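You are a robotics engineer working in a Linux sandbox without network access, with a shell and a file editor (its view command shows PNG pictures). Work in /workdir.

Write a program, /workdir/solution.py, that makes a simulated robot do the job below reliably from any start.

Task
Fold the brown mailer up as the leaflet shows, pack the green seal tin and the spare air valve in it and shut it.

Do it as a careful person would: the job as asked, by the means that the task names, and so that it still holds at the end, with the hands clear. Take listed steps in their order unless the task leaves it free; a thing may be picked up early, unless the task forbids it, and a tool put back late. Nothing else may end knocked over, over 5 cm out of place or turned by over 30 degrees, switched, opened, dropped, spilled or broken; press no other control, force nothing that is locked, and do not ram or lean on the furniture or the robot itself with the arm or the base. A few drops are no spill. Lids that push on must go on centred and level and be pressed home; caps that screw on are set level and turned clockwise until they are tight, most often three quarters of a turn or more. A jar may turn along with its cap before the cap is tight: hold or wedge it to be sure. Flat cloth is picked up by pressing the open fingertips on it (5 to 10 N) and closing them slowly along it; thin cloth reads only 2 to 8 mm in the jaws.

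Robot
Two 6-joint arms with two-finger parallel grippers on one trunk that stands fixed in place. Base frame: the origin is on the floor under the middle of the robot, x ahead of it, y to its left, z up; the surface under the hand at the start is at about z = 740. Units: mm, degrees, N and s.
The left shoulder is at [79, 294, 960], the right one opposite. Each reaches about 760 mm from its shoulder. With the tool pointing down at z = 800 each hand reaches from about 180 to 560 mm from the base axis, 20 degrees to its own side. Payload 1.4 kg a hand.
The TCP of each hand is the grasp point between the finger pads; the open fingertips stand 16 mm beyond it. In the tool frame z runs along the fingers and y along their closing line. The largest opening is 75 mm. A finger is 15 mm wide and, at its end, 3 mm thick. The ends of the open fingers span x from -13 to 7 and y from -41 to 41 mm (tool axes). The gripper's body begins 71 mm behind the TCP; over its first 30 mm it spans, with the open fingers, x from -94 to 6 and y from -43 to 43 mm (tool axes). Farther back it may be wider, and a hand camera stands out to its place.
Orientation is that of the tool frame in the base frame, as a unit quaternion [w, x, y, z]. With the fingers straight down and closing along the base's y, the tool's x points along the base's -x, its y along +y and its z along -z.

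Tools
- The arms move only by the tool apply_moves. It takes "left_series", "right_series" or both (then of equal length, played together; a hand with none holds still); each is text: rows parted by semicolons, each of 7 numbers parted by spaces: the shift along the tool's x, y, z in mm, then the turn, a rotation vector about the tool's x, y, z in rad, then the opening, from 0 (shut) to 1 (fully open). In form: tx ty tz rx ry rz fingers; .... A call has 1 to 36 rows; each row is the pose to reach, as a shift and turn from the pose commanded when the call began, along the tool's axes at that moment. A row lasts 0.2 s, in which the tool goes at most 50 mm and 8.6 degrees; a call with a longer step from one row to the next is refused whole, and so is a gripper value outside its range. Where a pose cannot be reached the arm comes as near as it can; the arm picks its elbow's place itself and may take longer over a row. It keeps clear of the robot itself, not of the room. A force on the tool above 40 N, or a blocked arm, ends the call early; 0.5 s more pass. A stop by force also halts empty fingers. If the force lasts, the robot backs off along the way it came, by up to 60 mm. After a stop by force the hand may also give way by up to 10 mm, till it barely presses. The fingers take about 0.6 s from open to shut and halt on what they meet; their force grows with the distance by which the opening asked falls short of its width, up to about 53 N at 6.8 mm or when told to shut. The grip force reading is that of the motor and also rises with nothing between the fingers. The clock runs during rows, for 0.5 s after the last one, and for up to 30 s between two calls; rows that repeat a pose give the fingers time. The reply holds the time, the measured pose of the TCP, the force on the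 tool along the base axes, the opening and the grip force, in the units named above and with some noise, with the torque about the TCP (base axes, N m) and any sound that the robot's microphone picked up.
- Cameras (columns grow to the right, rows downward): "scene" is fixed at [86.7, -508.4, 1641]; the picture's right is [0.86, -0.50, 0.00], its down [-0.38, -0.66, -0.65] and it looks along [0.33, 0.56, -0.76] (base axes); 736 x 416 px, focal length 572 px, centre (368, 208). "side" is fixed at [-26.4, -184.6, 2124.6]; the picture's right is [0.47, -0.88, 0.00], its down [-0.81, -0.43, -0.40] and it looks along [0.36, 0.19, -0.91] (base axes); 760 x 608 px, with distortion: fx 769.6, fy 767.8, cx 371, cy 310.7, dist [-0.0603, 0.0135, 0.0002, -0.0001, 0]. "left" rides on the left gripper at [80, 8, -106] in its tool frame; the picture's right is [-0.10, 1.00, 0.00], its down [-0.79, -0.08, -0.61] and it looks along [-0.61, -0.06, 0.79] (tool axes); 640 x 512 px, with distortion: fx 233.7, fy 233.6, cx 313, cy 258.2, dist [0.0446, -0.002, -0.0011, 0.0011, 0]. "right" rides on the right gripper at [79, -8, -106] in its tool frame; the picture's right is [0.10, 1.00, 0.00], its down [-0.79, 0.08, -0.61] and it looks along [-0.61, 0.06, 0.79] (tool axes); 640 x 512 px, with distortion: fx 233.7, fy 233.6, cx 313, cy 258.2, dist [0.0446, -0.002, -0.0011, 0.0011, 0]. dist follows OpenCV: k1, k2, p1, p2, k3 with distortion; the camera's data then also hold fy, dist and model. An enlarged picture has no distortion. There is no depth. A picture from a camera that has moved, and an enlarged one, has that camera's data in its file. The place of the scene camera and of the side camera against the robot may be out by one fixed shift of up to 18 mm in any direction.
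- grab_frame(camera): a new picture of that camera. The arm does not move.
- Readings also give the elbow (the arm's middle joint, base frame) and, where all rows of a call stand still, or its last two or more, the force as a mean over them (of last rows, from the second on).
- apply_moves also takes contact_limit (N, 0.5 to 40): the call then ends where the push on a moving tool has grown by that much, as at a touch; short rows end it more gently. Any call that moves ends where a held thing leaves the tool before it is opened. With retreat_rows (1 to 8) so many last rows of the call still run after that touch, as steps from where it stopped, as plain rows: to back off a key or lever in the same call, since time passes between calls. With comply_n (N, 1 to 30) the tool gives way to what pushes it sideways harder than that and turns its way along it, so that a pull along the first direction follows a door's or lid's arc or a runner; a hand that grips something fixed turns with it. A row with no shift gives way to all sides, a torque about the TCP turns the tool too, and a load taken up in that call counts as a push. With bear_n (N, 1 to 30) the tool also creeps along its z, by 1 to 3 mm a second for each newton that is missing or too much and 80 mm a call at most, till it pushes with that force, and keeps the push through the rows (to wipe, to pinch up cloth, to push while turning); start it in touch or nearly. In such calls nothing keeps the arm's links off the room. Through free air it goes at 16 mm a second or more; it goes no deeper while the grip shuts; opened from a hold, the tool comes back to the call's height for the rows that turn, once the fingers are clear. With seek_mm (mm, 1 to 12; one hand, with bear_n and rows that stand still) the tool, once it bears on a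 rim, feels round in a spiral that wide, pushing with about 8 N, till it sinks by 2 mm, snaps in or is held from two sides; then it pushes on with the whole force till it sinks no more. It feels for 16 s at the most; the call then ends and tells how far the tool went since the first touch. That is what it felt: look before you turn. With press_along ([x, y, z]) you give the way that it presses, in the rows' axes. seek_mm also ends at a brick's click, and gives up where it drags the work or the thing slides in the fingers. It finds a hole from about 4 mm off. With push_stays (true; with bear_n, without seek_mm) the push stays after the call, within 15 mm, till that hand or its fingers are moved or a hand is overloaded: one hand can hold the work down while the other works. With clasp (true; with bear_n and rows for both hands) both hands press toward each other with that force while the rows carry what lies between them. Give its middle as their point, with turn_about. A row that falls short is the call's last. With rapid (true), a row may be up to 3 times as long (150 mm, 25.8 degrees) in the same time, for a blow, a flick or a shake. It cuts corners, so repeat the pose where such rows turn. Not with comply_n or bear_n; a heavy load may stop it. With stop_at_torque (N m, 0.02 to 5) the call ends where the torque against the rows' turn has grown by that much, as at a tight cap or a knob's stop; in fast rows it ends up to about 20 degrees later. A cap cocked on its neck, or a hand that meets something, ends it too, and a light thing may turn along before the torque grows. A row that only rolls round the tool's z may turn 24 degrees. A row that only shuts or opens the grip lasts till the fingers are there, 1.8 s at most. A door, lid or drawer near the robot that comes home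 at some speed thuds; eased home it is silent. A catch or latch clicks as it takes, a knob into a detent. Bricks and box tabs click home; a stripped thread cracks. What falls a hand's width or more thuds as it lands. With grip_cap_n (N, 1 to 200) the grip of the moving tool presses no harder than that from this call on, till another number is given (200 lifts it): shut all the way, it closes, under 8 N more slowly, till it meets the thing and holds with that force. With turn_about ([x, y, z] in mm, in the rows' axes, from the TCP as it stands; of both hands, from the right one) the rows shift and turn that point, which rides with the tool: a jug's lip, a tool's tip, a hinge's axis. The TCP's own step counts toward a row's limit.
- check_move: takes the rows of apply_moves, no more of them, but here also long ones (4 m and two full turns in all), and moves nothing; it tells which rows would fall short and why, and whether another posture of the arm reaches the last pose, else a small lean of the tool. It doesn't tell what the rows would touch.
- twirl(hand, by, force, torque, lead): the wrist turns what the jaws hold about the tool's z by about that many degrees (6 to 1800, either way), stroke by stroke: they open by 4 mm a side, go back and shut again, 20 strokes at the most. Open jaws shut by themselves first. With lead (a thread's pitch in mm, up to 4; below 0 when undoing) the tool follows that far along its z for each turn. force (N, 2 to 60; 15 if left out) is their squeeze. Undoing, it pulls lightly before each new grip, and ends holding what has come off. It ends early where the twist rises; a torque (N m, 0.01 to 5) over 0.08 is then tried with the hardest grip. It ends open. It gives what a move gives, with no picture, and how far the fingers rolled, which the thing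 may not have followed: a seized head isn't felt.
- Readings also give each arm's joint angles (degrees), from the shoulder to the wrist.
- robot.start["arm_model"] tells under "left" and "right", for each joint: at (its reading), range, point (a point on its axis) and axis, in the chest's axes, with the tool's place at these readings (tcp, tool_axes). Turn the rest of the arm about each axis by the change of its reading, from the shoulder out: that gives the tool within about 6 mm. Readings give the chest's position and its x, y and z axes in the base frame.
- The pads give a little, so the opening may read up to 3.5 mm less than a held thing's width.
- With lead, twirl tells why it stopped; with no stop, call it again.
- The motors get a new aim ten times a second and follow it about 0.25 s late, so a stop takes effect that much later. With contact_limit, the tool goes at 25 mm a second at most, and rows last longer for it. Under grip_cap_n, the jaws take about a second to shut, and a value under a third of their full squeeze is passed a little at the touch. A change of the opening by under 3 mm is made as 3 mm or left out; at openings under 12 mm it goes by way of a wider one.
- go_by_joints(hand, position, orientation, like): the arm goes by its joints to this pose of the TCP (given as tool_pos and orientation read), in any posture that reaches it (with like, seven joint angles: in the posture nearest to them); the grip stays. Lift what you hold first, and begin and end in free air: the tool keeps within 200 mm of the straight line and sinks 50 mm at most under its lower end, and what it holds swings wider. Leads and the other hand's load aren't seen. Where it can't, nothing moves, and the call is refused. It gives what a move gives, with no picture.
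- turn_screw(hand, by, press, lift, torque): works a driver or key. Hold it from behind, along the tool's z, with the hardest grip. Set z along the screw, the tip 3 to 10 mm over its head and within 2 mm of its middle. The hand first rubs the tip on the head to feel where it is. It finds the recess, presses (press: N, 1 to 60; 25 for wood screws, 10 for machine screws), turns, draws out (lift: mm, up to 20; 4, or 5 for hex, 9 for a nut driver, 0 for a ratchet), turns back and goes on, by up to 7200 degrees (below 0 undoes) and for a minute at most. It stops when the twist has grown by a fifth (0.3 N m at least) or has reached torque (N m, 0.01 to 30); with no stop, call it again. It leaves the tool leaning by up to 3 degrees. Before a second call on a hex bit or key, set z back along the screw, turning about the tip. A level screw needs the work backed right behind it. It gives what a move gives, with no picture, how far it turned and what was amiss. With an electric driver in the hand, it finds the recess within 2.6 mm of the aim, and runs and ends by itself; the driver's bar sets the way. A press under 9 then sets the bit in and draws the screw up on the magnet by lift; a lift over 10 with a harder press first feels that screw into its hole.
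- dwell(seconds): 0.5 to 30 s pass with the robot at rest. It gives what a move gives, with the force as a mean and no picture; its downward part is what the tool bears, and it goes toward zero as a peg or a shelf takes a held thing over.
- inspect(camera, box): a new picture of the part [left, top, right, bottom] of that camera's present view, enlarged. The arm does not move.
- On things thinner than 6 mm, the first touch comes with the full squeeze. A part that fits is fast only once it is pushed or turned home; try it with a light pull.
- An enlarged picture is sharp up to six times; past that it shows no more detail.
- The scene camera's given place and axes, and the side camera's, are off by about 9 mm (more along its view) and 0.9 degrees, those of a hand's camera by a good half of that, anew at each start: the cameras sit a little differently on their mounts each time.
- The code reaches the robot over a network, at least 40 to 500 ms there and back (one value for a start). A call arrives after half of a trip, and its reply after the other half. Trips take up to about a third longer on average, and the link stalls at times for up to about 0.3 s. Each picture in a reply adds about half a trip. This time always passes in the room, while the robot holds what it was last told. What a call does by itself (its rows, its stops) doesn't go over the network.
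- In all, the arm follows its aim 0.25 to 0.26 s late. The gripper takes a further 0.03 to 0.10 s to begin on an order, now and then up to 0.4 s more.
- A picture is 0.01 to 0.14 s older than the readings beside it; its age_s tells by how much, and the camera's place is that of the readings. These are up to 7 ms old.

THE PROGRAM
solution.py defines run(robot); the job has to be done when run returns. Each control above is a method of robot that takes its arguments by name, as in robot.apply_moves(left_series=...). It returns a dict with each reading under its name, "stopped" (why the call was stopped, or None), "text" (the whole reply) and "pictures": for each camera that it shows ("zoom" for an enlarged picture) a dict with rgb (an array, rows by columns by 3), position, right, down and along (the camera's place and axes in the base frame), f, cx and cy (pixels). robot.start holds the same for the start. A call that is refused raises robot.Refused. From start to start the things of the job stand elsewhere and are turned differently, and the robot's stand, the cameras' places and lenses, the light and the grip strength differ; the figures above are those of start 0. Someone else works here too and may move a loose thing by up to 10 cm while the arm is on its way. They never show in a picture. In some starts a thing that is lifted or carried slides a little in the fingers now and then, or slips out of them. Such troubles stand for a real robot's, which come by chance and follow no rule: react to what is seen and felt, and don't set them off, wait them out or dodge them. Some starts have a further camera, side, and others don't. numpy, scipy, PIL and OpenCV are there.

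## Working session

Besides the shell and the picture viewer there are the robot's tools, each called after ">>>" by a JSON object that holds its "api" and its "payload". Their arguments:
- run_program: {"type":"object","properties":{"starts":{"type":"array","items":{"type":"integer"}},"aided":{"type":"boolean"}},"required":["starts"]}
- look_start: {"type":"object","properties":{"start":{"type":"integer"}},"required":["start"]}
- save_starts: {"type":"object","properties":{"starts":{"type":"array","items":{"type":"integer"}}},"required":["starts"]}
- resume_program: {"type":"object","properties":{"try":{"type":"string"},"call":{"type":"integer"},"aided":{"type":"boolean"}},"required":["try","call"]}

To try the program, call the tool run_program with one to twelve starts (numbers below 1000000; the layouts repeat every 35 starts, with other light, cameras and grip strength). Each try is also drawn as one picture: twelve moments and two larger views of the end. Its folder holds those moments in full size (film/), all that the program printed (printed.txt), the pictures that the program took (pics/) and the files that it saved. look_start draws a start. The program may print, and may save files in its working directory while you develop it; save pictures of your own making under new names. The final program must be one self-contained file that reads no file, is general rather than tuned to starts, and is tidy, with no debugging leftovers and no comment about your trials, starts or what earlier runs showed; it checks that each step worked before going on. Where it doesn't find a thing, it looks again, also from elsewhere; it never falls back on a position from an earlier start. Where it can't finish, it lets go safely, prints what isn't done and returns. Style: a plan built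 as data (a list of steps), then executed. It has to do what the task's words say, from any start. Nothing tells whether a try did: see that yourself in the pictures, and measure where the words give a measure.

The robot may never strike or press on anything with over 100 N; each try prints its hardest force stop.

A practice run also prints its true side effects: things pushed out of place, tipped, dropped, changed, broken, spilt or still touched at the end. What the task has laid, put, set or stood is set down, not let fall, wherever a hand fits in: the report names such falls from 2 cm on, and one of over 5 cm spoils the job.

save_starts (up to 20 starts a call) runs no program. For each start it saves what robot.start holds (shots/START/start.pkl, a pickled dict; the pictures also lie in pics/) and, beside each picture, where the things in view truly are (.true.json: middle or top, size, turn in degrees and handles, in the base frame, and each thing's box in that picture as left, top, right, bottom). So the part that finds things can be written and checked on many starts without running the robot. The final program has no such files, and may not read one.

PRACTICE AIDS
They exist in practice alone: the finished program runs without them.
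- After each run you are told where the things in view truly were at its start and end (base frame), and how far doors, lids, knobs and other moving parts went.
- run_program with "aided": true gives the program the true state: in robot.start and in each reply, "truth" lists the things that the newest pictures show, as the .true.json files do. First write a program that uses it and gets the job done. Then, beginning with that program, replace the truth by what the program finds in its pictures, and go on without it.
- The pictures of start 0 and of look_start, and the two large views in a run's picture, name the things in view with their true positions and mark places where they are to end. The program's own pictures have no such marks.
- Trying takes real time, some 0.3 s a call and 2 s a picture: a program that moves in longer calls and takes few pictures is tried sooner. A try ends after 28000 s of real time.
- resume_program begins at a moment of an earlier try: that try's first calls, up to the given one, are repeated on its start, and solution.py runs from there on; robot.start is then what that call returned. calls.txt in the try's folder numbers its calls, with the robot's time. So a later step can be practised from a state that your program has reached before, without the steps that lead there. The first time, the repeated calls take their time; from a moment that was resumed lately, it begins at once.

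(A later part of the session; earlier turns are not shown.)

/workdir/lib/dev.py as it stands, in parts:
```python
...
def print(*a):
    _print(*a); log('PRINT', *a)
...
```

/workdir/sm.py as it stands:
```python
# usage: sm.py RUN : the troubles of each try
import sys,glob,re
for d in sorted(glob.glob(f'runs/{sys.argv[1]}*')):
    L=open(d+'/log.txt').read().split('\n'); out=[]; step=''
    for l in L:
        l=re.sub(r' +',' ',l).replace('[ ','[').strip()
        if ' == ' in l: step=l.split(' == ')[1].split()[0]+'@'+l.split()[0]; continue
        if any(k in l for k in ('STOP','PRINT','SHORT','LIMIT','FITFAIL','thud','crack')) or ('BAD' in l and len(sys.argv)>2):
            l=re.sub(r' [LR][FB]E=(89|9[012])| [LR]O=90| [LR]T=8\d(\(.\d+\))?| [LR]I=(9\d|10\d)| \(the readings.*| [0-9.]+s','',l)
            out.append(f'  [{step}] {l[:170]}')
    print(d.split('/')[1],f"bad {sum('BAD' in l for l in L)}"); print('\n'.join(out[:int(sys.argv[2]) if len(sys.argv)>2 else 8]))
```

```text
                                                                                                                                      ~~~~~~^~~~~~~~~~~~~~
TypeError: can't multiply sequence by non-int of type 'numpy.bool'

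start 60: the program ran to its end; ended at 138 s after 87 calls; force stops 0; side effects: none; picture: runs/150_start60/film.png
truly, at the start (base frame, mm): brown mailer middle [519.0, 11.0, 741.0], turned 59.0 degrees; green seal tin middle [512.0, 458.0, 748.0], turned 0.0 degrees; brown mailer inside top [515.0, 13.0, 743.0], turned 59.0 degrees; spare air valve middle [598.0, -277.0, 749.0], turned -143.0 degrees; brown mailer tuck flap middle [314.0, 135.0, 741.0], turned to -0.0 degrees (shut 90.0, open 0.0); brown mailer lid middle [380.0, 95.0, 741.0], turned to -0.0 degrees (shut 90.0, open 0.0); brown mailer right lid wing middle [434.0, 184.0, 741.0], turned to 0.0 degrees (shut 90.0, open 0.0); brown mailer left lid wing middle [326.0, 6.0, 741.0], turned to 0.0 degrees (shut 90.0, open 0.0); brown mailer back wall middle [448.0, 53.0, 741.0], turned to -0.0 degrees (shut 90.0, open 0.0); brown mailer right back ear middle [508.0, 149.0, 741.0], turned to 0.0 degrees (shut 90.0, open 0.0); brown mailer left back ear middle [391.0, -44.0, 741.0], turned to 0.0 degrees (shut 90.0, open 0.0); brown mailer right outer wall middle [583.0, 117.0, 741.0], turned to -0.0 degrees (shut 90.0, open 0.0); brown mailer left outer wall middle [454.0, -95.0, 741.0], turned to -0.0 degrees (shut 90.0, open 0.0); brown mailer right wall top middle [600.0, 146.0, 741.0], turned to -0.0 degrees (shut 90.0, open 0.0); brown mailer left inner wall middle [420.0, -153.0, 741.0], turned to -0.0 degrees (shut 90.0, open 0.0); brown mailer left wall top middle [437.0, -124.0, 741.0], turned to -0.0 degrees (shut 90.0, open 0.0)
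truly, at the end (base frame, mm): brown mailer middle [519.0, 11.0, 741.0], turned 59.0 degrees; green seal tin middle [512.0, 458.0, 748.0], turned 0.0 degrees; brown mailer inside top [515.0, 13.0, 743.0], turned 59.0 degrees; spare air valve middle [426.0, -413.0, 749.0], turned 178.0 degrees; brown mailer tuck flap middle [314.0, 135.0, 741.0], turned to -0.0 degrees (shut 90.0, open 0.0); brown mailer right lid wing middle [434.0, 184.0, 741.0], turned to 0.0 degrees (shut 90.0, open 0.0); brown mailer left inner wall middle [420.0, -153.0, 741.0], turned to -0.0 degrees (shut 90.0, open 0.0); brown mailer lid middle [380.0, 95.0, 741.0], turned to -0.0 degrees (shut 90.0, open 0.0); brown mailer left wall top middle [437.0, -124.0, 741.0], turned to -0.0 degrees (shut 90.0, open 0.0); brown mailer left outer wall middle [454.0, -95.0, 741.0], turned to -0.0 degrees (shut 90.0, open 0.0); brown mailer left back ear middle [391.0, -44.0, 741.0], turned to 0.0 degrees (shut 90.0, open 0.0); brown mailer right back ear middle [508.0, 149.0, 741.0], turned to 0.0 degrees (shut 90.0, open 0.0); brown mailer back wall middle [448.0, 53.0, 741.0], turned to -0.0 degrees (shut 90.0, open 0.0); brown mailer left front ear middle [529.0, -127.0, 741.0], turned to -0.0 degrees (shut 90.0, open 0.0); brown mailer left lid wing middle [326.0, 6.0, 741.0], turned to 0.0 degrees (shut 90.0, open 0.0); brown mailer right outer wall middle [583.0, 117.0, 741.0], turned to -0.0 degrees (shut 90.0, open 0.0)
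truly, parts that move: brown mailer tuck flap turns from 90 (shut) to 0 (open) degrees: -0 at the start, -0 to -0 on the way, -0 at the end; brown mailer lid turns from 90 (shut) to 0 (open) degrees: -0 at the start, -0 to -0 on the way, -0 at the end; brown mailer right lid wing turns from 90 (shut) to 0 (open) degrees: 0 at the start, 0 to 0 on the way, 0 at the end; brown mailer left lid wing turns from 90 (shut) to 0 (open) degrees: 0 at the start, 0 to 0 on the way, 0 at the end; brown mailer back wall turns from 90 (shut) to 0 (open) degrees: -0 at the start, -0 to -0 on the way, -0 at the end; brown mailer right back ear turns from 90 (shut) to 0 (open) degrees: 0 at the start, 0 to 0 on the way, 0 at the end; brown mailer left back ear turns from 90 (shut) to 0 (open) degrees: 0 at the start, 0 to 0 on the way, 0 at the end; brown mailer right outer wall turns from 90 (shut) to 0 (open) degrees: -0 at the start, -0 to -0 on the way, -0 at the end
~~^^
  File "solution.py", line 1074, in find_blank
    return self.locate()
           ~~~~~~~~~~~^^
  File "solution.py", line 1050, in locate
    fits = [fit_mailer(views, self.mailer, loose, doubt)]
            ~~~~~~~~~~^^^^^^^^^^^^^^^^^^^^^^^^^^^^^^^^^^
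  File "solution.py", line 1979, in fit_mailer
    log(' loc', rec['where'], m.place.round().astype(int), ' '.join(f'{abbr(n)}={m.angles[n]:.0f}' for n in loose), f'mis {mis:.2f}', 'BAD' * (mis > 0.07)); return m, mis
                                                                                                                                      ~~~~~~^~~~~~~~~~~~~~
TypeError: can't multiply sequence by non-int of type 'numpy.bool'

start 63: the program ran to its end; ended at 113 s after 76 calls; force stops 0; side effects: none; picture: runs/150_start63/film.png
truly, at the start (base frame, mm): brown mailer middle [399.0, 3.0, 741.0], turned -129.0 degrees; green seal tin middle [481.0, 292.0, 748.0], turned -169.0 degrees; brown mailer inside top [402.0, 0.0, 743.0], turned -129.0 degrees; spare air valve middle [271.0, -236.0, 749.0], turned 94.0 degrees; brown mailer front wall middle [335.0, 54.0, 741.0], turned to 0.0 degrees (shut 90.0, open 0.0); brown mailer left front ear middle [407.0, 141.0, 741.0], turned to -0.0 degrees (shut 90.0, open 0.0); brown mailer right front ear middle [266.0, -35.0, 741.0], turned to -0.0 degrees (shut 90.0, open 0.0); brown mailer left outer wall middle [477.0, 99.0, 741.0], turned to -0.0 degrees (shut 90.0, open 0.0); brown mailer left wall top middle [498.0, 126.0, 741.0], turned to -0.0 degrees (shut 90.0, open 0.0); brown mailer left inner wall middle [519.0, 151.0, 741.0], turned to -0.0 degrees (shut 90.0, open 0.0); brown mailer right outer wall middle [321.0, -94.0, 741.0], turned to -0.0 degrees (shut 90.0, open 0.0); brown mailer back wall middle [463.0, -49.0, 741.0], turned to -0.0 degrees (shut 90.0, open 0.0); brown mailer left back ear middle [532.0, 40.0, 741.0], turned to 0.0 degrees (shut 90.0, open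 0.0); brown mailer right wall top middle [300.0, -120.0, 741.0], turned to -0.0 degrees (shut 90.0, open 0.0); brown mailer right back ear middle [391.0, -136.0, 741.0], turned to 0.0 degrees (shut 90.0, open 0.0); brown mailer right inner wall middle [280.0, -146.0, 741.0], turned to -0.0 degrees (shut 90.0, open 0.0)
truly, at the end (base frame, mm): brown mailer middle [399.0, 3.0, 741.0], turned -129.0 degrees; green seal tin middle [481.0, 292.0, 748.0], turned -169.0 degrees; brown mailer inside top [402.0, 0.0, 743.0], turned -129.0 degrees; spare air valve middle [382.0, -430.0, 749.0], turned 0.0 degrees; brown mailer right inner wall middle [280.0, -146.0, 741.0], turned to -0.0 degrees (shut 90.0, open 0.0); brown mailer right wall top middle [300.0, -120.0, 741.0], turned to -0.0 degrees (shut 90.0, open 0.0); brown mailer right outer wall middle [321.0, -94.0, 741.0], turned to -0.0 degrees (shut 90.0, open 0.0); brown mailer right back ear middle [391.0, -136.0, 741.0], turned to 0.0 degrees (shut 90.0, open 0.0); brown mailer left front ear middle [407.0, 141.0, 741.0], turned to -0.0 degrees (shut 90.0, open 0.0); brown mailer right front ear middle [266.0, -35.0, 741.0], turned to -0.0 degrees (shut 90.0, open 0.0); brown mailer front wall middle [335.0, 54.0, 741.0], turned to 0.0 degrees (shut 90.0, open 0.0); brown mailer right lid wing middle [460.0, -181.0, 741.0], turned to 0.0 degrees (shut 90.0, open 0.0); brown mailer left outer wall middle [477.0, 99.0, 741.0], turned to -0.0 degrees (shut 90.0, open 0.0); brown mailer back wall middle [463.0, -49.0, 741.0], turned to -0.0 degrees (shut 90.0, open 0.0); brown mailer left wall top middle [498.0, 126.0, 741.0], turned to -0.0 degrees (shut 90.0, open 0.0); brown mailer left inner wall middle [519.0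, 151.0, 741.0], turned to -0.0 degrees (shut 90.0, open 0.0)
truly, parts that move: brown mailer front wall turns from 90 (shut) to 0 (open) degrees: 0 at the start, 0 to 0 on the way, 0 at the end; brown mailer left front ear turns from 90 (shut) to 0 (open) degrees: -0 at the start, -0 to -0 on the way, -0 at the end; brown mailer right front ear turns from 90 (shut) to 0 (open) degrees: -0 at the start, -0 to -0 on the way, -0 at the end; brown mailer left outer wall turns from 90 (shut) to 0 (open) degrees: -0 at the start, -0 to -0 on the way, -0 at the end; brown mailer left wall top turns from 90 (shut) to 0 (open) degrees: -0 at the start, -0 to -0 on the way, -0 at the end; brown mailer left inner wall turns from 90 (shut) to 0 (open) degrees: -0 at the start, -0 to -0 on the way, -0 at the end; brown mailer right outer wall turns from 90 (shut) to 0 (open) degrees: -0 at the start, -0 to -0 on the way, -0 at the end; brown mailer back wall turns from 90 (shut) to 0 (open) degrees: -0 at the start, -0 to -0 on the way, -0 at the end
~~^^
  File "solution.py", line 1074, in find_blank
    return self.locate()
           ~~~~~~~~~~~^^
  File "solution.py", line 1050, in locate
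    fits = [fit_mailer(views, self.mailer, loose, doubt)]
            ~~~~~~~~~~^^^^^^^^^^^^^^^^^^^^^^^^^^^^^^^^^^
  File "solution.py", line 1979, in fit_mailer
    log(' loc', rec['where'], m.place.round().astype(int), ' '.join(f'{abbr(n)}={m.angles[n]:.0f}' for n in loose), f'mis {mis:.2f}', 'BAD' * (mis > 0.07)); return m, mis
                                                                                                                                      ~~~~~~^~~~~~~~~~~~~~
TypeError: can't multiply sequence by non-int of type 'numpy.bool'

start 65: the program ran to its end; ended at 152 s after 87 calls; force stops 0; side effects: none; picture: runs/150_start65/film.png
truly, at the start (base frame, mm): brown mailer middle [440.0, 57.0, 741.0], turned -81.0 degrees; green seal tin middle [500.0, 421.0, 748.0], turned -48.0 degrees; brown mailer inside top [444.0, 57.0, 743.0], turned -81.0 degrees; spare air valve middle [576.0, -81.0, 749.0], turned 7.0 degrees; brown mailer left front ear middle [342.0, 155.0, 741.0], turned to -0.0 degrees (shut 90.0, open 0.0); brown mailer left wall top middle [415.0, 213.0, 741.0], turned to -0.0 degrees (shut 90.0, open 0.0); brown mailer left inner wall middle [409.0, 245.0, 741.0], turned to -0.0 degrees (shut 90.0, open 0.0); brown mailer left outer wall middle [420.0, 179.0, 741.0], turned to -0.0 degrees (shut 90.0, open 0.0); brown mailer left back ear middle [501.0, 181.0, 741.0], turned to 0.0 degrees (shut 90.0, open 0.0); brown mailer front wall middle [359.0, 44.0, 741.0], turned to 0.0 degrees (shut 90.0, open 0.0); brown mailer back wall middle [521.0, 70.0, 741.0], turned to -0.0 degrees (shut 90.0, open 0.0); brown mailer left lid wing middle [584.0, 185.0, 741.0], turned to 0.0 degrees (shut 90.0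, open 0.0); brown mailer right front ear middle [378.0, -67.0, 741.0], turned to -0.0 degrees (shut 90.0, open 0.0); brown mailer lid middle [600.0, 82.0, 741.0], turned to -0.0 degrees (shut 90.0, open 0.0); brown mailer right outer wall middle [459.0, -66.0, 741.0], turned to -0.0 degrees (shut 90.0, open 0.0); brown mailer right back ear middle [537.0, -42.0, 741.0], turned to 0.0 degrees (shut 90.0, open 0.0)
truly, at the end (base frame, mm): brown mailer middle [440.0, 57.0, 741.0], turned -81.0 degrees; green seal tin middle [500.0, 421.0, 748.0], turned -48.0 degrees; brown mailer inside top [444.0, 57.0, 743.0], turned -81.0 degrees; spare air valve middle [387.0, -434.0, 749.0], turned 2.0 degrees; brown mailer left inner wall middle [409.0, 245.0, 741.0], turned to -0.0 degrees (shut 90.0, open 0.0); brown mailer right front ear middle [378.0, -67.0, 741.0], turned to -0.0 degrees (shut 90.0, open 0.0); brown mailer left wall top middle [415.0, 213.0, 741.0], turned to -0.0 degrees (shut 90.0, open 0.0); brown mailer left front ear middle [342.0, 155.0, 741.0], turned to -0.0 degrees (shut 90.0, open 0.0); brown mailer left outer wall middle [420.0, 179.0, 741.0], turned to -0.0 degrees (shut 90.0, open 0.0); brown mailer right wall top middle [465.0, -99.0, 741.0], turned to -0.0 degrees (shut 90.0, open 0.0); brown mailer right inner wall middle [470.0, -132.0, 741.0], turned to -0.0 degrees (shut 90.0, open 0.0); brown mailer right outer wall middle [459.0, -66.0, 741.0], turned to -0.0 degrees (shut 90.0, open 0.0); brown mailer left back ear middle [501.0, 181.0, 741.0], turned to 0.0 degrees (shut 90.0, open 0.0); brown mailer front wall middle [359.0, 44.0, 741.0], turned to 0.0 degrees (shut 90.0, open 0.0); brown mailer right back ear middle [537.0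, -42.0, 741.0], turned to 0.0 degrees (shut 90.0, open 0.0); brown mailer back wall middle [521.0, 70.0, 741.0], turned to -0.0 degrees (shut 90.0, open 0.0)
truly, parts that move: brown mailer left front ear turns from 90 (shut) to 0 (open) degrees: -0 at the start, -0 to -0 on the way, -0 at the end; brown mailer left wall top turns from 90 (shut) to 0 (open) degrees: -0 at the start, -0 to -0 on the way, -0 at the end; brown mailer left inner wall turns from 90 (shut) to 0 (open) degrees: -0 at the start, -0 to -0 on the way, -0 at the end; brown mailer left outer wall turns from 90 (shut) to 0 (open) degrees: -0 at the start, -0 to -0 on the way, -0 at the end; brown mailer left back ear turns from 90 (shut) to 0 (open) degrees: 0 at the start, 0 to 0 on the way, 0 at the end; brown mailer front wall turns from 90 (shut) to 0 (open) degrees: 0 at the start, 0 to 0 on the way, 0 at the end; brown mailer back wall turns from 90 (shut) to 0 (open) degrees: -0 at the start, -0 to -0 on the way, -0 at the end; brown mailer left lid wing turns from 90 (shut) to 0 (open) degrees: 0 at the start, 0 to 0 on the way, 0 at the end
~~^^
  File "solution.py", line 1074, in find_blank
    return self.locate()
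           ~~~~~~~~~~~^^
  File "solution.py", line 1050, in locate
    fits = [fit_mailer(views, self.mailer, loose, doubt)]
            ~~~~~~~~~~^^^^^^^^^^^^^^^^^^^^^^^^^^^^^^^^^^
  File "solution.py", line 1979, in fit_mailer
    log(' loc', rec['where'], m.place.round().astype(int), ' '.join(f'{abbr(n)}={m.angles[n]:.0f}' for n in loose), f'mis {mis:.2f}', 'BAD' * (mis > 0.07)); return m, mis
                                                                                                                                      ~~~~~~^~~~~~~~~~~~~~
TypeError: can't multiply sequence by non-int of type 'numpy.bool'

start 35: the program ran to its end; ended at 115 s after 77 calls; force stops 0; side effects: none; picture: runs/150_start35/film.png
truly, at the start (base frame, mm): brown mailer middle [429.0, 30.0, 741.0], turned -123.0 degrees; green seal tin middle [399.0, 383.0, 748.0], turned 162.0 degrees; brown mailer inside top [433.0, 27.0, 743.0], turned -123.0 degrees; spare air valve middle [586.0, -223.0, 749.0], turned 81.0 degrees; brown mailer left front ear middle [423.0, 168.0, 741.0], turned to -0.0 degrees (shut 90.0, open 0.0); brown mailer front wall middle [361.0, 74.0, 741.0], turned to 0.0 degrees (shut 90.0, open 0.0); brown mailer left outer wall middle [497.0, 134.0, 741.0], turned to -0.0 degrees (shut 90.0, open 0.0); brown mailer left wall top middle [515.0, 162.0, 741.0], turned to -0.0 degrees (shut 90.0, open 0.0); brown mailer left inner wall middle [533.0, 190.0, 741.0], turned to -0.0 degrees (shut 90.0, open 0.0); brown mailer right front ear middle [301.0, -21.0, 741.0], turned to -0.0 degrees (shut 90.0, open 0.0); brown mailer left back ear middle [558.0, 80.0, 741.0], turned to 0.0 degrees (shut 90.0, open 0.0); brown mailer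 back wall middle [499.0, -15.0, 741.0], turned to -0.0 degrees (shut 90.0, open 0.0); brown mailer right outer wall middle [362.0, -75.0, 741.0], turned to -0.0 degrees (shut 90.0, open 0.0); brown mailer right wall top middle [344.0, -103.0, 741.0], turned to -0.0 degrees (shut 90.0, open 0.0); brown mailer right back ear middle [436.0, -109.0, 741.0], turned to 0.0 degrees (shut 90.0, open 0.0); brown mailer right inner wall middle [326.0, -131.0, 741.0], turned to -0.0 degrees (shut 90.0, open 0.0)
truly, at the end (base frame, mm): brown mailer middle [429.0, 30.0, 741.0], turned -123.0 degrees; green seal tin middle [399.0, 383.0, 748.0], turned 162.0 degrees; brown mailer inside top [433.0, 27.0, 743.0], turned -123.0 degrees; spare air valve middle [386.0, -420.0, 749.0], turned -1.0 degrees; brown mailer right inner wall middle [326.0, -131.0, 741.0], turned to -0.0 degrees (shut 90.0, open 0.0); brown mailer right wall top middle [344.0, -103.0, 741.0], turned to -0.0 degrees (shut 90.0, open 0.0); brown mailer right outer wall middle [362.0, -75.0, 741.0], turned to -0.0 degrees (shut 90.0, open 0.0); brown mailer left front ear middle [423.0, 168.0, 741.0], turned to -0.0 degrees (shut 90.0, open 0.0); brown mailer right back ear middle [436.0, -109.0, 741.0], turned to 0.0 degrees (shut 90.0, open 0.0); brown mailer right front ear middle [301.0, -21.0, 741.0], turned to -0.0 degrees (shut 90.0, open 0.0); brown mailer front wall middle [361.0, 74.0, 741.0], turned to 0.0 degrees (shut 90.0, open 0.0); brown mailer right lid wing middle [509.0, -146.0, 741.0], turned to 0.0 degrees (shut 90.0, open 0.0); brown mailer left outer wall middle [497.0, 134.0, 741.0], turned to -0.0 degrees (shut 90.0, open 0.0); brown mailer left wall top middle [515.0, 162.0, 741.0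], turned to -0.0 degrees (shut 90.0, open 0.0); brown mailer left inner wall middle [533.0, 190.0, 741.0], turned to -0.0 degrees (shut 90.0, open 0.0); brown mailer back wall middle [499.0, -15.0, 741.0], turned to -0.0 degrees (shut 90.0, open 0.0)
truly, parts that move: brown mailer left front ear turns from 90 (shut) to 0 (open) degrees: -0 at the start, -0 to -0 on the way, -0 at the end; brown mailer front wall turns from 90 (shut) to 0 (open) degrees: 0 at the start, 0 to 0 on the way, 0 at the end; brown mailer left outer wall turns from 90 (shut) to 0 (open) degrees: -0 at the start, -0 to -0 on the way, -0 at the end; brown mailer left wall top turns from 90 (shut) to 0 (open) degrees: -0 at the start, -0 to -0 on the way, -0 at the end; brown mailer left inner wall turns from 90 (shut) to 0 (open) degrees: -0 at the start, -0 to -0 on the way, -0 at the end; brown mailer right front ear turns from 90 (shut) to 0 (open) degrees: -0 at the start, -0 to -0 on the way, -0 at the end; brown mailer left back ear turns from 90 (shut) to 0 (open) degrees: 0 at the start, 0 to 0 on the way, 0 at the end; brown mailer back wall turns from 90 (shut) to 0 (open) degrees: -0 at the start, -0 to -0 on the way, -0 at the end
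~~^^
  File "solution.py", line 1074, in find_blank
    return self.locate()
           ~~~~~~~~~~~^^
  File "solution.py", line 1050, in locate
    fits = [fit_mailer(views, self.mailer, loose, doubt)]
            ~~~~~~~~~~^^^^^^^^^^^^^^^^^^^^^^^^^^^^^^^^^^
  File "solution.py", line 1979, in fit_mailer
    log(' loc', rec['where'], m.place.round().astype(int), ' '.join(f'{abbr(n)}={m.angles[n]:.0f}' for n in loose), f'mis {mis:.2f}', 'BAD' * (mis > 0.07)); return m, mis
                                                                                                                                      ~~~~~~^~~~~~~~~~~~~~
TypeError: can't multiply sequence by non-int of type 'numpy.bool'

start 36: the program ran to its end; ended at 114 s after 75 calls; force stops 0; side effects: none; picture: runs/150_start36/film.png
truly, at the start (base frame, mm): brown mailer middle [463.0, 10.0, 741.0], turned -89.0 degrees; green seal tin middle [416.0, 336.0, 748.0], turned -95.0 degrees; brown mailer inside top [467.0, 10.0, 743.0], turned -89.0 degrees; spare air valve middle [572.0, -295.0, 749.0], turned 50.0 degrees; brown mailer left front ear middle [381.0, 121.0, 741.0], turned to -0.0 degrees (shut 90.0, open 0.0); brown mailer front wall middle [381.0, 9.0, 741.0], turned to 0.0 degrees (shut 90.0, open 0.0); brown mailer left outer wall middle [461.0, 134.0, 741.0], turned to -0.0 degrees (shut 90.0, open 0.0); brown mailer left wall top middle [461.0, 168.0, 741.0], turned to -0.0 degrees (shut 90.0, open 0.0); brown mailer left inner wall middle [461.0, 201.0, 741.0], turned to -0.0 degrees (shut 90.0, open 0.0); brown mailer left back ear middle [542.0, 123.0, 741.0], turned to 0.0 degrees (shut 90.0, open 0.0); brown mailer right front ear middle [383.0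, -104.0, 741.0], turned to -0.0 degrees (shut 90.0, open 0.0); brown mailer back wall middle [545.0, 11.0, 741.0], turned to -0.0 degrees (shut 90.0, open 0.0); brown mailer right outer wall middle [464.0, -114.0, 741.0], turned to -0.0 degrees (shut 90.0, open 0.0); brown mailer right wall top middle [464.0, -148.0, 741.0], turned to -0.0 degrees (shut 90.0, open 0.0); brown mailer left lid wing middle [624.0, 116.0, 741.0], turned to 0.0 degrees (shut 90.0, open 0.0); brown mailer right back ear middle [544.0, -102.0, 741.0], turned to 0.0 degrees (shut 90.0, open 0.0)
truly, at the end (base frame, mm): brown mailer middle [463.0, 10.0, 741.0], turned -89.0 degrees; green seal tin middle [416.0, 336.0, 748.0], turned -95.0 degrees; brown mailer inside top [467.0, 10.0, 743.0], turned -89.0 degrees; spare air valve middle [393.0, -425.0, 749.0], turned -2.0 degrees; brown mailer right front ear middle [383.0, -104.0, 741.0], turned to -0.0 degrees (shut 90.0, open 0.0); brown mailer left front ear middle [381.0, 121.0, 741.0], turned to -0.0 degrees (shut 90.0, open 0.0); brown mailer left inner wall middle [461.0, 201.0, 741.0], turned to -0.0 degrees (shut 90.0, open 0.0); brown mailer left wall top middle [461.0, 168.0, 741.0], turned to -0.0 degrees (shut 90.0, open 0.0); brown mailer right inner wall middle [465.0, -181.0, 741.0], turned to -0.0 degrees (shut 90.0, open 0.0); brown mailer right wall top middle [464.0, -148.0, 741.0], turned to -0.0 degrees (shut 90.0, open 0.0); brown mailer left outer wall middle [461.0, 134.0, 741.0], turned to -0.0 degrees (shut 90.0, open 0.0); brown mailer right outer wall middle [464.0, -114.0, 741.0], turned to -0.0 degrees (shut 90.0, open 0.0); brown mailer front wall middle [381.0, 9.0, 741.0], turned to 0.0 degrees (shut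 90.0, open 0.0); brown mailer left back ear middle [542.0, 123.0, 741.0], turned to 0.0 degrees (shut 90.0, open 0.0); brown mailer right back ear middle [544.0, -102.0, 741.0], turned to 0.0 degrees (shut 90.0, open 0.0); brown mailer back wall middle [545.0, 11.0, 741.0], turned to -0.0 degrees (shut 90.0, open 0.0)
truly, parts that move: brown mailer left front ear turns from 90 (shut) to 0 (open) degrees: -0 at the start, -0 to -0 on the way, -0 at the end; brown mailer front wall turns from 90 (shut) to 0 (open) degrees: 0 at the start, 0 to 0 on the way, 0 at the end; brown mailer left outer wall turns from 90 (shut) to 0 (open) degrees: -0 at the start, -0 to -0 on the way, -0 at the end; brown mailer left wall top turns from 90 (shut) to 0 (open) degrees: -0 at the start, -0 to -0 on the way, -0 at the end; brown mailer left inner wall turns from 90 (shut) to 0 (open) degrees: -0 at the start, -0 to -0 on the way, -0 at the end; brown mailer left back ear turns from 90 (shut) to 0 (open) degrees: 0 at the start, 0 to 0 on the way, 0 at the end; brown mailer right front ear turns from 90 (shut) to 0 (open) degrees: -0 at the start, -0 to -0 on the way, -0 at the end; brown mailer back wall turns from 90 (shut) to 0 (open) degrees: -0 at the start, -0 to -0 on the way, -0 at the end
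~~^^
  File "solution.py", line 1074, in find_blank
    return self.locate()
           ~~~~~~~~~~~^^
  File "solution.py", line 1050, in locate
    fits = [fit_mailer(views, self.mailer, loose, doubt)]
            ~~~~~~~~~~^^^^^^^^^^^^^^^^^^^^^^^^^^^^^^^^^^
  File "solution.py", line 1979, in fit_mailer
    log(' loc', rec['where'], m.place.round().astype(int), ' '.join(f'{abbr(n)}={m.angles[n]:.0f}' for n in loose), f'mis {mis:.2f}', 'BAD' * (mis > 0.07)); return m, mis
                                                                                                                                      ~~~~~~^~~~~~~~~~~~~~
TypeError: can't multiply sequence by non-int of type 'numpy.bool'

start 37: the program ran to its end; ended at 110 s after 76 calls; force stops 0; side effects: none; picture: runs/150_start37/film.png
truly, at the start (base frame, mm): brown mailer middle [374.0, 7.0, 741.0], turned -99.0 degrees; green seal tin middle [331.0, 299.0, 748.0], turned -179.0 degrees; brown mailer inside top [378.0, 6.0, 743.0], turned -99.0 degrees; spare air valve middle [314.0, -303.0, 749.0], turned 92.0 degrees; brown mailer right inner wall middle [343.0, -182.0, 741.0], turned to -0.0 degrees (shut 90.0, open 0.0); brown mailer right wall top middle [348.0, -149.0, 741.0], turned to -0.0 degrees (shut 90.0, open 0.0); brown mailer left wall top middle [400.0, 162.0, 741.0], turned to -0.0 degrees (shut 90.0, open 0.0); brown mailer left inner wall middle [405.0, 195.0, 741.0], turned to -0.0 degrees (shut 90.0, open 0.0); brown mailer right outer wall middle [354.0, -116.0, 741.0], turned to -0.0 degrees (shut 90.0, open 0.0); brown mailer left outer wall middle [394.0, 129.0, 741.0], turned to -0.0 degrees (shut 90.0, open 0.0); brown mailer left front ear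 middle [313.0, 131.0, 741.0], turned to -0.0 degrees (shut 90.0, open 0.0); brown mailer right back ear middle [435.0, -118.0, 741.0], turned to 0.0 degrees (shut 90.0, open 0.0); brown mailer right front ear middle [276.0, -91.0, 741.0], turned to -0.0 degrees (shut 90.0, open 0.0); brown mailer left back ear middle [472.0, 104.0, 741.0], turned to 0.0 degrees (shut 90.0, open 0.0); brown mailer right lid wing middle [518.0, -123.0, 741.0], turned to 0.0 degrees (shut 90.0, open 0.0); brown mailer front wall middle [293.0, 20.0, 741.0], turned to 0.0 degrees (shut 90.0, open 0.0)
truly, at the end (base frame, mm): brown mailer middle [374.0, 7.0, 741.0], turned -99.0 degrees; green seal tin middle [331.0, 299.0, 748.0], turned -179.0 degrees; brown mailer inside top [378.0, 6.0, 743.0], turned -99.0 degrees; spare air valve middle [374.0, -521.0, 749.0], turned 179.0 degrees; brown mailer right inner wall middle [343.0, -182.0, 741.0], turned to -0.0 degrees (shut 90.0, open 0.0); brown mailer right wall top middle [348.0, -149.0, 741.0], turned to -0.0 degrees (shut 90.0, open 0.0); brown mailer left front ear middle [313.0, 131.0, 741.0], turned to -0.0 degrees (shut 90.0, open 0.0); brown mailer right outer wall middle [354.0, -116.0, 741.0], turned to -0.0 degrees (shut 90.0, open 0.0); brown mailer right front ear middle [276.0, -91.0, 741.0], turned to -0.0 degrees (shut 90.0, open 0.0); brown mailer left wall top middle [400.0, 162.0, 741.0], turned to -0.0 degrees (shut 90.0, open 0.0); brown mailer left inner wall middle [405.0, 195.0, 741.0], turned to -0.0 degrees (shut 90.0, open 0.0); brown mailer left outer wall middle [394.0, 129.0, 741.0], turned to -0.0 degrees (shut 90.0, open 0.0); brown mailer right back ear middle [435.0, -118.0, 741.0], turned to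 0.0 degrees (shut 90.0, open 0.0); brown mailer front wall middle [293.0, 20.0, 741.0], turned to 0.0 degrees (shut 90.0, open 0.0); brown mailer left back ear middle [472.0, 104.0, 741.0], turned to 0.0 degrees (shut 90.0, open 0.0); brown mailer right lid wing middle [518.0, -123.0, 741.0], turned to 0.0 degrees (shut 90.0, open 0.0)
truly, parts that move: brown mailer right inner wall turns from 90 (shut) to 0 (open) degrees: -0 at the start, -0 to -0 on the way, -0 at the end; brown mailer right wall top turns from 90 (shut) to 0 (open) degrees: -0 at the start, -0 to -0 on the way, -0 at the end; brown mailer left wall top turns from 90 (shut) to 0 (open) degrees: -0 at the start, -0 to -0 on the way, -0 at the end; brown mailer left inner wall turns from 90 (shut) to 0 (open) degrees: -0 at the start, -0 to -0 on the way, -0 at the end; brown mailer right outer wall turns from 90 (shut) to 0 (open) degrees: -0 at the start, -0 to -0 on the way, -0 at the end; brown mailer left outer wall turns from 90 (shut) to 0 (open) degrees: -0 at the start, -0 to -0 on the way, -0 at the end; brown mailer left front ear turns from 90 (shut) to 0 (open) degrees: -0 at the start, -0 to -0 on the way, -0 at the end; brown mailer right back ear turns from 90 (shut) to 0 (open) degrees: 0 at the start, 0 to 0 on the way, 0 at the end
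~~^^
  File "solution.py", line 1074, in find_blank
    return self.locate()
           ~~~~~~~~~~~^^
  File "solution.py", line 1050, in locate
    fits = [fit_mailer(views, self.mailer, loose, doubt)]
            ~~~~~~~~~~^^^^^^^^^^^^^^^^^^^^^^^^^^^^^^^^^^
  File "solution.py", line 1979, in fit_mailer
    log(' loc', rec['where'], m.place.round().astype(int), ' '.join(f'{abbr(n)}={m.angles[n]:.0f}' for n in loose), f'mis {mis:.2f}', 'BAD' * (mis > 0.07)); return m, mis
                                                                                                                                      ~~~~~~^~~~~~~~~~~~~~
TypeError: can't multiply sequence by non-int of type 'numpy.bool'

start 38: the program ran to its end; ended at 113 s after 74 calls; force stops 0; side effects: none; picture: runs/150_start38/film.png
truly, at the start (base frame, mm): brown mailer middle [447.0, -25.0, 741.0], turned -82.0 degrees; green seal tin middle [506.0, 349.0, 748.0], turned 11.0 degrees; brown mailer inside top [451.0, -25.0, 743.0], turned -82.0 degrees; spare air valve middle [420.0, -317.0, 749.0], turned 23.0 degrees; brown mailer left inner wall middle [421.0, 164.0, 741.0], turned to -0.0 degrees (shut 90.0, open 0.0); brown mailer left wall top middle [425.0, 131.0, 741.0], turned to -0.0 degrees (shut 90.0, open 0.0); brown mailer left front ear middle [352.0, 75.0, 741.0], turned to -0.0 degrees (shut 90.0, open 0.0); brown mailer left outer wall middle [430.0, 98.0, 741.0], turned to -0.0 degrees (shut 90.0, open 0.0); brown mailer left back ear middle [511.0, 97.0, 741.0], turned to 0.0 degrees (shut 90.0, open 0.0); brown mailer front wall middle [366.0, -37.0, 741.0], turned to 0.0 degrees (shut 90.0, open 0.0); brown mailer left lid wing middle [594.0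, 101.0, 741.0], turned to 0.0 degrees (shut 90.0, open 0.0); brown mailer back wall middle [529.0, -14.0, 741.0], turned to -0.0 degrees (shut 90.0, open 0.0); brown mailer lid middle [608.0, -3.0, 741.0], turned to -0.0 degrees (shut 90.0, open 0.0); brown mailer right front ear middle [383.0, -148.0, 741.0], turned to -0.0 degrees (shut 90.0, open 0.0); brown mailer right outer wall middle [465.0, -148.0, 741.0], turned to -0.0 degrees (shut 90.0, open 0.0); brown mailer right back ear middle [543.0, -125.0, 741.0], turned to 0.0 degrees (shut 90.0, open 0.0)
truly, at the end (base frame, mm): brown mailer middle [447.0, -25.0, 741.0], turned -82.0 degrees; green seal tin middle [506.0, 349.0, 748.0], turned 11.0 degrees; brown mailer inside top [451.0, -25.0, 743.0], turned -82.0 degrees; spare air valve middle [405.0, -425.0, 749.0], turned 2.0 degrees; brown mailer right front ear middle [383.0, -148.0, 741.0], turned to -0.0 degrees (shut 90.0, open 0.0); brown mailer left inner wall middle [421.0, 164.0, 741.0], turned to -0.0 degrees (shut 90.0, open 0.0); brown mailer left front ear middle [352.0, 75.0, 741.0], turned to -0.0 degrees (shut 90.0, open 0.0); brown mailer left wall top middle [425.0, 131.0, 741.0], turned to -0.0 degrees (shut 90.0, open 0.0); brown mailer left outer wall middle [430.0, 98.0, 741.0], turned to -0.0 degrees (shut 90.0, open 0.0); brown mailer right wall top middle [469.0, -182.0, 741.0], turned to -0.0 degrees (shut 90.0, open 0.0); brown mailer right inner wall middle [474.0, -214.0, 741.0], turned to -0.0 degrees (shut 90.0, open 0.0); brown mailer right outer wall middle [465.0, -148.0, 741.0], turned to -0.0 degrees (shut 90.0, open 0.0); brown mailer front wall middle [366.0, -37.0, 741.0], turned to 0.0 degrees (shut 90.0, open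 0.0); brown mailer left back ear middle [511.0, 97.0, 741.0], turned to 0.0 degrees (shut 90.0, open 0.0); brown mailer right back ear middle [543.0, -125.0, 741.0], turned to 0.0 degrees (shut 90.0, open 0.0); brown mailer back wall middle [529.0, -14.0, 741.0], turned to -0.0 degrees (shut 90.0, open 0.0)
truly, parts that move: brown mailer left inner wall turns from 90 (shut) to 0 (open) degrees: -0 at the start, -0 to -0 on the way, -0 at the end; brown mailer left wall top turns from 90 (shut) to 0 (open) degrees: -0 at the start, -0 to -0 on the way, -0 at the end; brown mailer left front ear turns from 90 (shut) to 0 (open) degrees: -0 at the start, -0 to -0 on the way, -0 at the end; brown mailer left outer wall turns from 90 (shut) to 0 (open) degrees: -0 at the start, -0 to -0 on the way, -0 at the end; brown mailer left back ear turns from 90 (shut) to 0 (open) degrees: 0 at the start, 0 to 0 on the way, 0 at the end; brown mailer front wall turns from 90 (shut) to 0 (open) degrees: 0 at the start, 0 to 0 on the way, 0 at the end; brown mailer left lid wing turns from 90 (shut) to 0 (open) degrees: 0 at the start, 0 to 0 on the way, 0 at the end; brown mailer back wall turns from 90 (shut) to 0 (open) degrees: -0 at the start, -0 to -0 on the way, -0 at the end
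~~^^
  File "solution.py", line 1074, in find_blank
    return self.locate()
           ~~~~~~~~~~~^^
  File "solution.py", line 1050, in locate
    fits = [fit_mailer(views, self.mailer, loose, doubt)]
            ~~~~~~~~~~^^^^^^^^^^^^^^^^^^^^^^^^^^^^^^^^^^
  File "solution.py", line 1979, in fit_mailer
    log(' loc', rec['where'], m.place.round().astype(int), ' '.join(f'{abbr(n)}={m.angles[n]:.0f}' for n in loose), f'mis {mis:.2f}', 'BAD' * (mis > 0.07)); return m, mis
                                                                                                                                      ~~~~~~^~~~~~~~~~~~~~
TypeError: can't multiply sequence by non-int of type 'numpy.bool'
```

```bash
cd /workdir; python3 sm.py 150
```

```text
150_start35 bad 1
  [1@45] 63 95 LIMIT tightness:1335 right joint 3 [-3.2 84.8 12.5 82.1 46.7 -88.7]
  [1@45] 63 95 LIMIT tightness:1335 right joint 6 [-35.1 47.8 88.4 73.5 39.4 -131.3]
  [3@73] 77 114 PRINT ~~^^
150_start36 bad 1
  [1@45] 61 95 LIMIT tightness:1335 right joint 3 [-4.3 81.4 13.3 67.4 21.8 -47.6]
  [3@71] 75 112 PRINT ~~^^
150_start37 bad 1
  [3@72] 76 110 PRINT ~~^^
150_start38 bad 1
  [3@70] 74 112 PRINT ~~^^
150_start45 bad 1
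  [1@45] 65 95 LIMIT tightness:1335 right joint 3 [4.3 86.8 12.8 31.2 -1.7 0.8]
  [3@75] 79 114 PRINT ~~^^
150_start53 bad 1
  [3@93] 97 147 PRINT ~~^^
150_start54 bad 1
  [3@90] 94 136 PRINT ~~^^
150_start57 bad 1
  [3@73] 77 145 PRINT ~~^^
150_start58 bad 1
  [3@70] 74 116 PRINT ~~^^
150_start60 bad 1
  [3@83] 87 136 PRINT ~~^^
150_start63 bad 1
  [1@45] 62 94 LIMIT tightness:1335 right joint 6 [-26.7 38.3 97.4 62.2 19.9 -129.1]
  [3@72] 76 112 PRINT ~~^^
150_start65 bad 1
  [1@45] 71 123 LIMIT tightness:1335 right joint 3 [19.3 84.6 12.8 47.4 -4.4 2.6]
  [3@83] 87 149 PRINT ~~^^
```

```bash
cd /workdir; cat lib/dev.py; python3 -c "import numpy; print(numpy.__version__)"
```

```text
# ---------------------------------------------------------------- development only
import pickle, base64, inspect, time, traceback
np.set_printoptions(precision=1, suppress=True, linewidth=200)
TN = {'front wall': 'front', 'back wall': 'back', 'tuck flap': 'flap', 'green seal tin': 'tin', 'spare air valve': 'valve'}
def short(n):
    n = n.replace('brown mailer ', '')
    return TN.get(n, n.replace(' wall top', ' top').replace(' lid wing', ' wing').replace(' wall', ''))
def abbr(n): return ''.join(w[0] for w in n.split()).upper() if ' ' in n else n
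class Spy:
    """wraps the robot: counts calls, keeps the truth, says when rows fall short"""
    def __init__(s, robot, calls=0):
        s.r = robot; s.start = robot.start; s.Refused = robot.Refused; s.truth = {}; s.when = {}; s.calls = calls; s.grabs = 0; s.clock = 0; s.keep(robot.start)
    def keep(s, r):
        for t in r.get('truth') or []: s.truth[short(t['name'])] = t; s.when[short(t['name'])] = s.calls
        s.clock = r.get('clock', s.clock)
        return r
    def __getattr__(s, name):
        def call(**kw):
            s.calls += 1; s.grabs += name == 'grab_frame'
            r = s.keep(getattr(s.r, name)(**kw))
            if r.get('stopped'): log('   STOP', caller(), r['stopped'][:110])
            if name == 'apply_moves' and 'short' in r['text']: log('   SHORT', caller(), [l for l in r['text'].split('\n') if 'short' in l][0][:160])
            for l in r.get('text', '').split('\n'):
                if 'heard' in l.lower(): log('   HEAR', caller(), l[:100])
            return r
        return call
    def fresh(s, n): return s.when.get(n, -99) >= s.calls - 2
    def angles(s): return {n: t['now'] for n, t in s.truth.items() if n in PANELS and s.fresh(n)}
    def place(s, tipped):
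        if tipped:
            t = s.truth['back']; yaw = heading(t['axis']); return vec(*(vec(*t['pivot']) - 51.5 * level(yaw + 90))[:2], yaw)
        t = s.truth['brown mailer']; return vec(*t['centre'][:2], t['yaw'])
SPY = None; LOG = []; RECORDS = []
def log(*a):
    LOG.append(f'{SPY.calls:4d} {SPY.clock:4.0f} ' + ' '.join(str(x) for x in a)); open('log.txt', 'w').write('\n'.join(LOG) + '\n')
def caller():
    f = inspect.currentframe().f_back
    while f:
        if isinstance(f.f_locals.get('self'), Job) and f.f_code.co_name not in ('locate', 'watch'): return f'{f.f_code.co_name}:{f.f_lineno}'
        f = f.f_back
_rows = Body.rows
def rows_checked(self, paths, step, swing):
    rows = _rows(self, paths, step, swing)
    for h, row in rows.items():
        Q = np.array([q for q, *_ in row]); sl = np.minimum(Q - JOINT_LOW, JOINT_HIGH - Q)
        if sl.min() < 0: log('   LIMIT', caller(), h, 'joint', sl.min(0).argmin() + 1, Q[sl.min(1).argmin()])
    return rows
Body.rows = rows_checked
_look = Eyes.look
def look_noted(self, hand):
    v = _look(self, hand); v.call, v.hand = SPY.grabs, hand; return v
Eyes.look = look_noted
_fit = fit_mailer
def fit_mailer(views, guess, loose, *more):
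    rec = dict(where=caller(), views=[(v.call, v.hand, v.place, v.q, v.doubt) for v in views], guess=flat(guess), loose=loose, more=more, holder=JOB.holder)
    import copy; rec = copy.deepcopy(rec); RECORDS.append(rec)
    if SPY.truth: rec.update(place=SPY.place(guess.tipped), angles=SPY.angles(), tilt=SPY.truth['brown mailer']['tilt'], z=SPY.truth['brown mailer']['centre'][2])
    pickle.dump(RECORDS, open('locates.pkl', 'wb'))
    m, mis = _fit(views, guess, loose, *more)
    if not SPY.truth:
        log(' loc', rec['where'], m.place.round().astype(int), ' '.join(f'{abbr(n)}={m.angles[n]:.0f}' for n in loose), f'mis {mis:.2f}', 'BAD' * (mis > 0.07)); return m, mis
    d = m.place - rec['place']; d[2] = wrap(d[2]); A = rec['angles']
    if 'gauge' not in JOB.__dict__ and mis < 0.04: JOB.gauge = d.copy()
    d = d - JOB.__dict__.get('gauge', 0)
    bad = np.linalg.norm(d[:2]) > 7 or abs(d[2]) > 3 or any(abs(m.angles[n] - A[n]) > 7 for n in loose if n in A) or mis > 0.07
    log(' loc', rec['where'], rec['place'].round().astype(int), 'err', d.round().astype(int), ' '.join(f'{abbr(n)}={a:.0f}' + (f'({m.angles[n] - a:+.0f})' if n in loose else '') for n, a in A.items() if n in loose or n in ("front",) and a > 5 or abs(a - m.angles[n]) > 3 + 7 * (n[-3:] in ('top', 'ner'))),
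        f'tilt {rec["tilt"]}' if rec['tilt'] > 2 and not guess.tipped else '', f'mis {mis:.2f}', 'BAD' if bad else '')
    return m, mis
_find = Job.find
def find_noted(self, name):
    r = _find(self, name)
    if name in SPY.truth: t = SPY.truth[name]; log(' find', name, t['centre'][:2], 'err', r[0] - t['centre'][:2], f"{wrap(2 * (r[1] - t['yaw'])) / 2:.0f}" if name == VALVE else '')
    else: log(' find', name, r[0], round(r[1]))
    return r
Job.find = find_noted
def flat(o):
    if isinstance(o, (Job, Body, Arm, Eyes, Mailer, Pose, Room)): return ('obj', type(o).__name__, {k: flat(v) for k, v in o.__dict__.items() if k not in ('robot', 'move') and not (k == 'arms' and isinstance(o, Room)) and not (k == 'body' and isinstance(o, Eyes))})
    if isinstance(o, dict): return {k: flat(v) for k, v in o.items() if k not in ('pictures', 'truth')}
    return o
def unflat(o):
    if isinstance(o, tuple) and len(o) == 3 and isinstance(o[0], str) and o[0] == 'obj':
        c = globals()[o[1]]; x = c.__new__(c); x.__dict__.update({k: unflat(v) for k, v in o[2].items()}); return x
    if isinstance(o, dict): return {k: unflat(v) for k, v in o.items()}
    return o
def checkpoint(name):
    pickle.dump((SPY.calls, flat(JOB)), open(f'ck_{name}.pkl', 'wb'))
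def begin(robot):
    global SPY, JOB
    if STATE:
        calls, state = min((pickle.loads(base64.b64decode(s)) for s in STATE), key=lambda s: sum(np.abs(vec(*s[1][2]['body'][2]['reply'][h + '_tool_pos']) - robot.start[h + '_tool_pos']).sum() for h in HANDS) + abs(s[1][2]['body'][2]['reply']['clock'] - robot.start['clock'])); SPY = Spy(robot, calls); JOB = unflat(state)
        for o, fresh in ((JOB, Job(SPY)),):
            for k, v in fresh.__dict__.items(): o.__dict__.setdefault(k, v)
            for h in HANDS:
                for k, v in fresh.body.arms[h].__dict__.items(): o.body.arms[h].__dict__.setdefault(k, v)
            for k, v in fresh.body.__dict__.items(): o.body.__dict__.setdefault(k, v)
        JOB.body.robot = SPY; JOB.eyes.body = JOB.body; JOB.move = JOB.body.move
        if JOB.room: JOB.room.arms = JOB.body.arms; JOB.stations = {n: JOB.room.station(n) for n in STATIONS}
    else:
        SPY = Spy(robot); JOB = Job(SPY)
    return JOB
TRACE = set()
_move = Body.move
def move_traced(self, paths, *a, **k):
    _move(self, paths, *a, **k); c = caller()
    if c and c.split(':')[0] in TRACE and inspect.currentframe().f_back.f_code.co_name != 'settle':
        if TRACE_PIC: SPY.grab_frame(camera=TRACE_PIC)
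        st(c, *TRACE_NAMES)
Body.move = move_traced; TRACE_PIC = None; TRACE_NAMES = ()
_print = print
def print(*a):
    _print(*a); log('PRINT', *a)
def run(robot):
    job = begin(robot)
    for number, step in list(enumerate(PLAN))[FIRST:LAST]:
        checkpoint(number); log(f'== {number} {step.name}')
        try: ok = carry_out(step, job, robot.Refused)
        except Exception: print(traceback.format_exc()[-700:]); return
        if not ok: print('NOT DONE', number, step.name); return
        if number == 0: log(' miss', job.eyes.miss, 'room', job.room.edge, job.room.corner, heading(job.room.leaflet_axes[:, 1]) - 90, [p.round().astype(int).tolist() for p in job.stations.values()], 'blank', job.mailer.place, SPY.place(False) if SPY.truth else '', job.seen, [SPY.truth.get('leaflet', {}).get(k) for k in ('centre', 'yaw')])
    checkpoint(min(LAST, len(PLAN))); print('DONE', f'{SPY.clock:.0f}s')
def st(tag, *names, pic=None):
    b, m = JOB.body, JOB.mailer
    if pic: SPY.grab_frame(camera=pic)
    F = lambda h: (vec(*b.reply[h + '_wrist_force']) @ m.axes).round().astype(int)
    log(f'   {tag}:', *[f"{h[0]} {m.local(b.pose(h).tip).round().astype(int)} F{F(h)} g{b.gap(h):.0f}" for h in HANDS], *[f"{abbr(n)}={SPY.truth[n]['now']:.0f}" for n in names if n in SPY.truth],
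        *([m.local(vec(*SPY.truth['brown mailer']['centre'])).round(), f"{wrap(SPY.truth['brown mailer']['yaw'] - m.place[2]):.0f} tilt {SPY.truth['brown mailer']['tilt']}"] if pic else []))
SIDEN = lambda h: (h + ' outer', h + ' top', h + ' inner', h + ' front ear', h + ' back ear', 'front', 'back')
2.3.5
```

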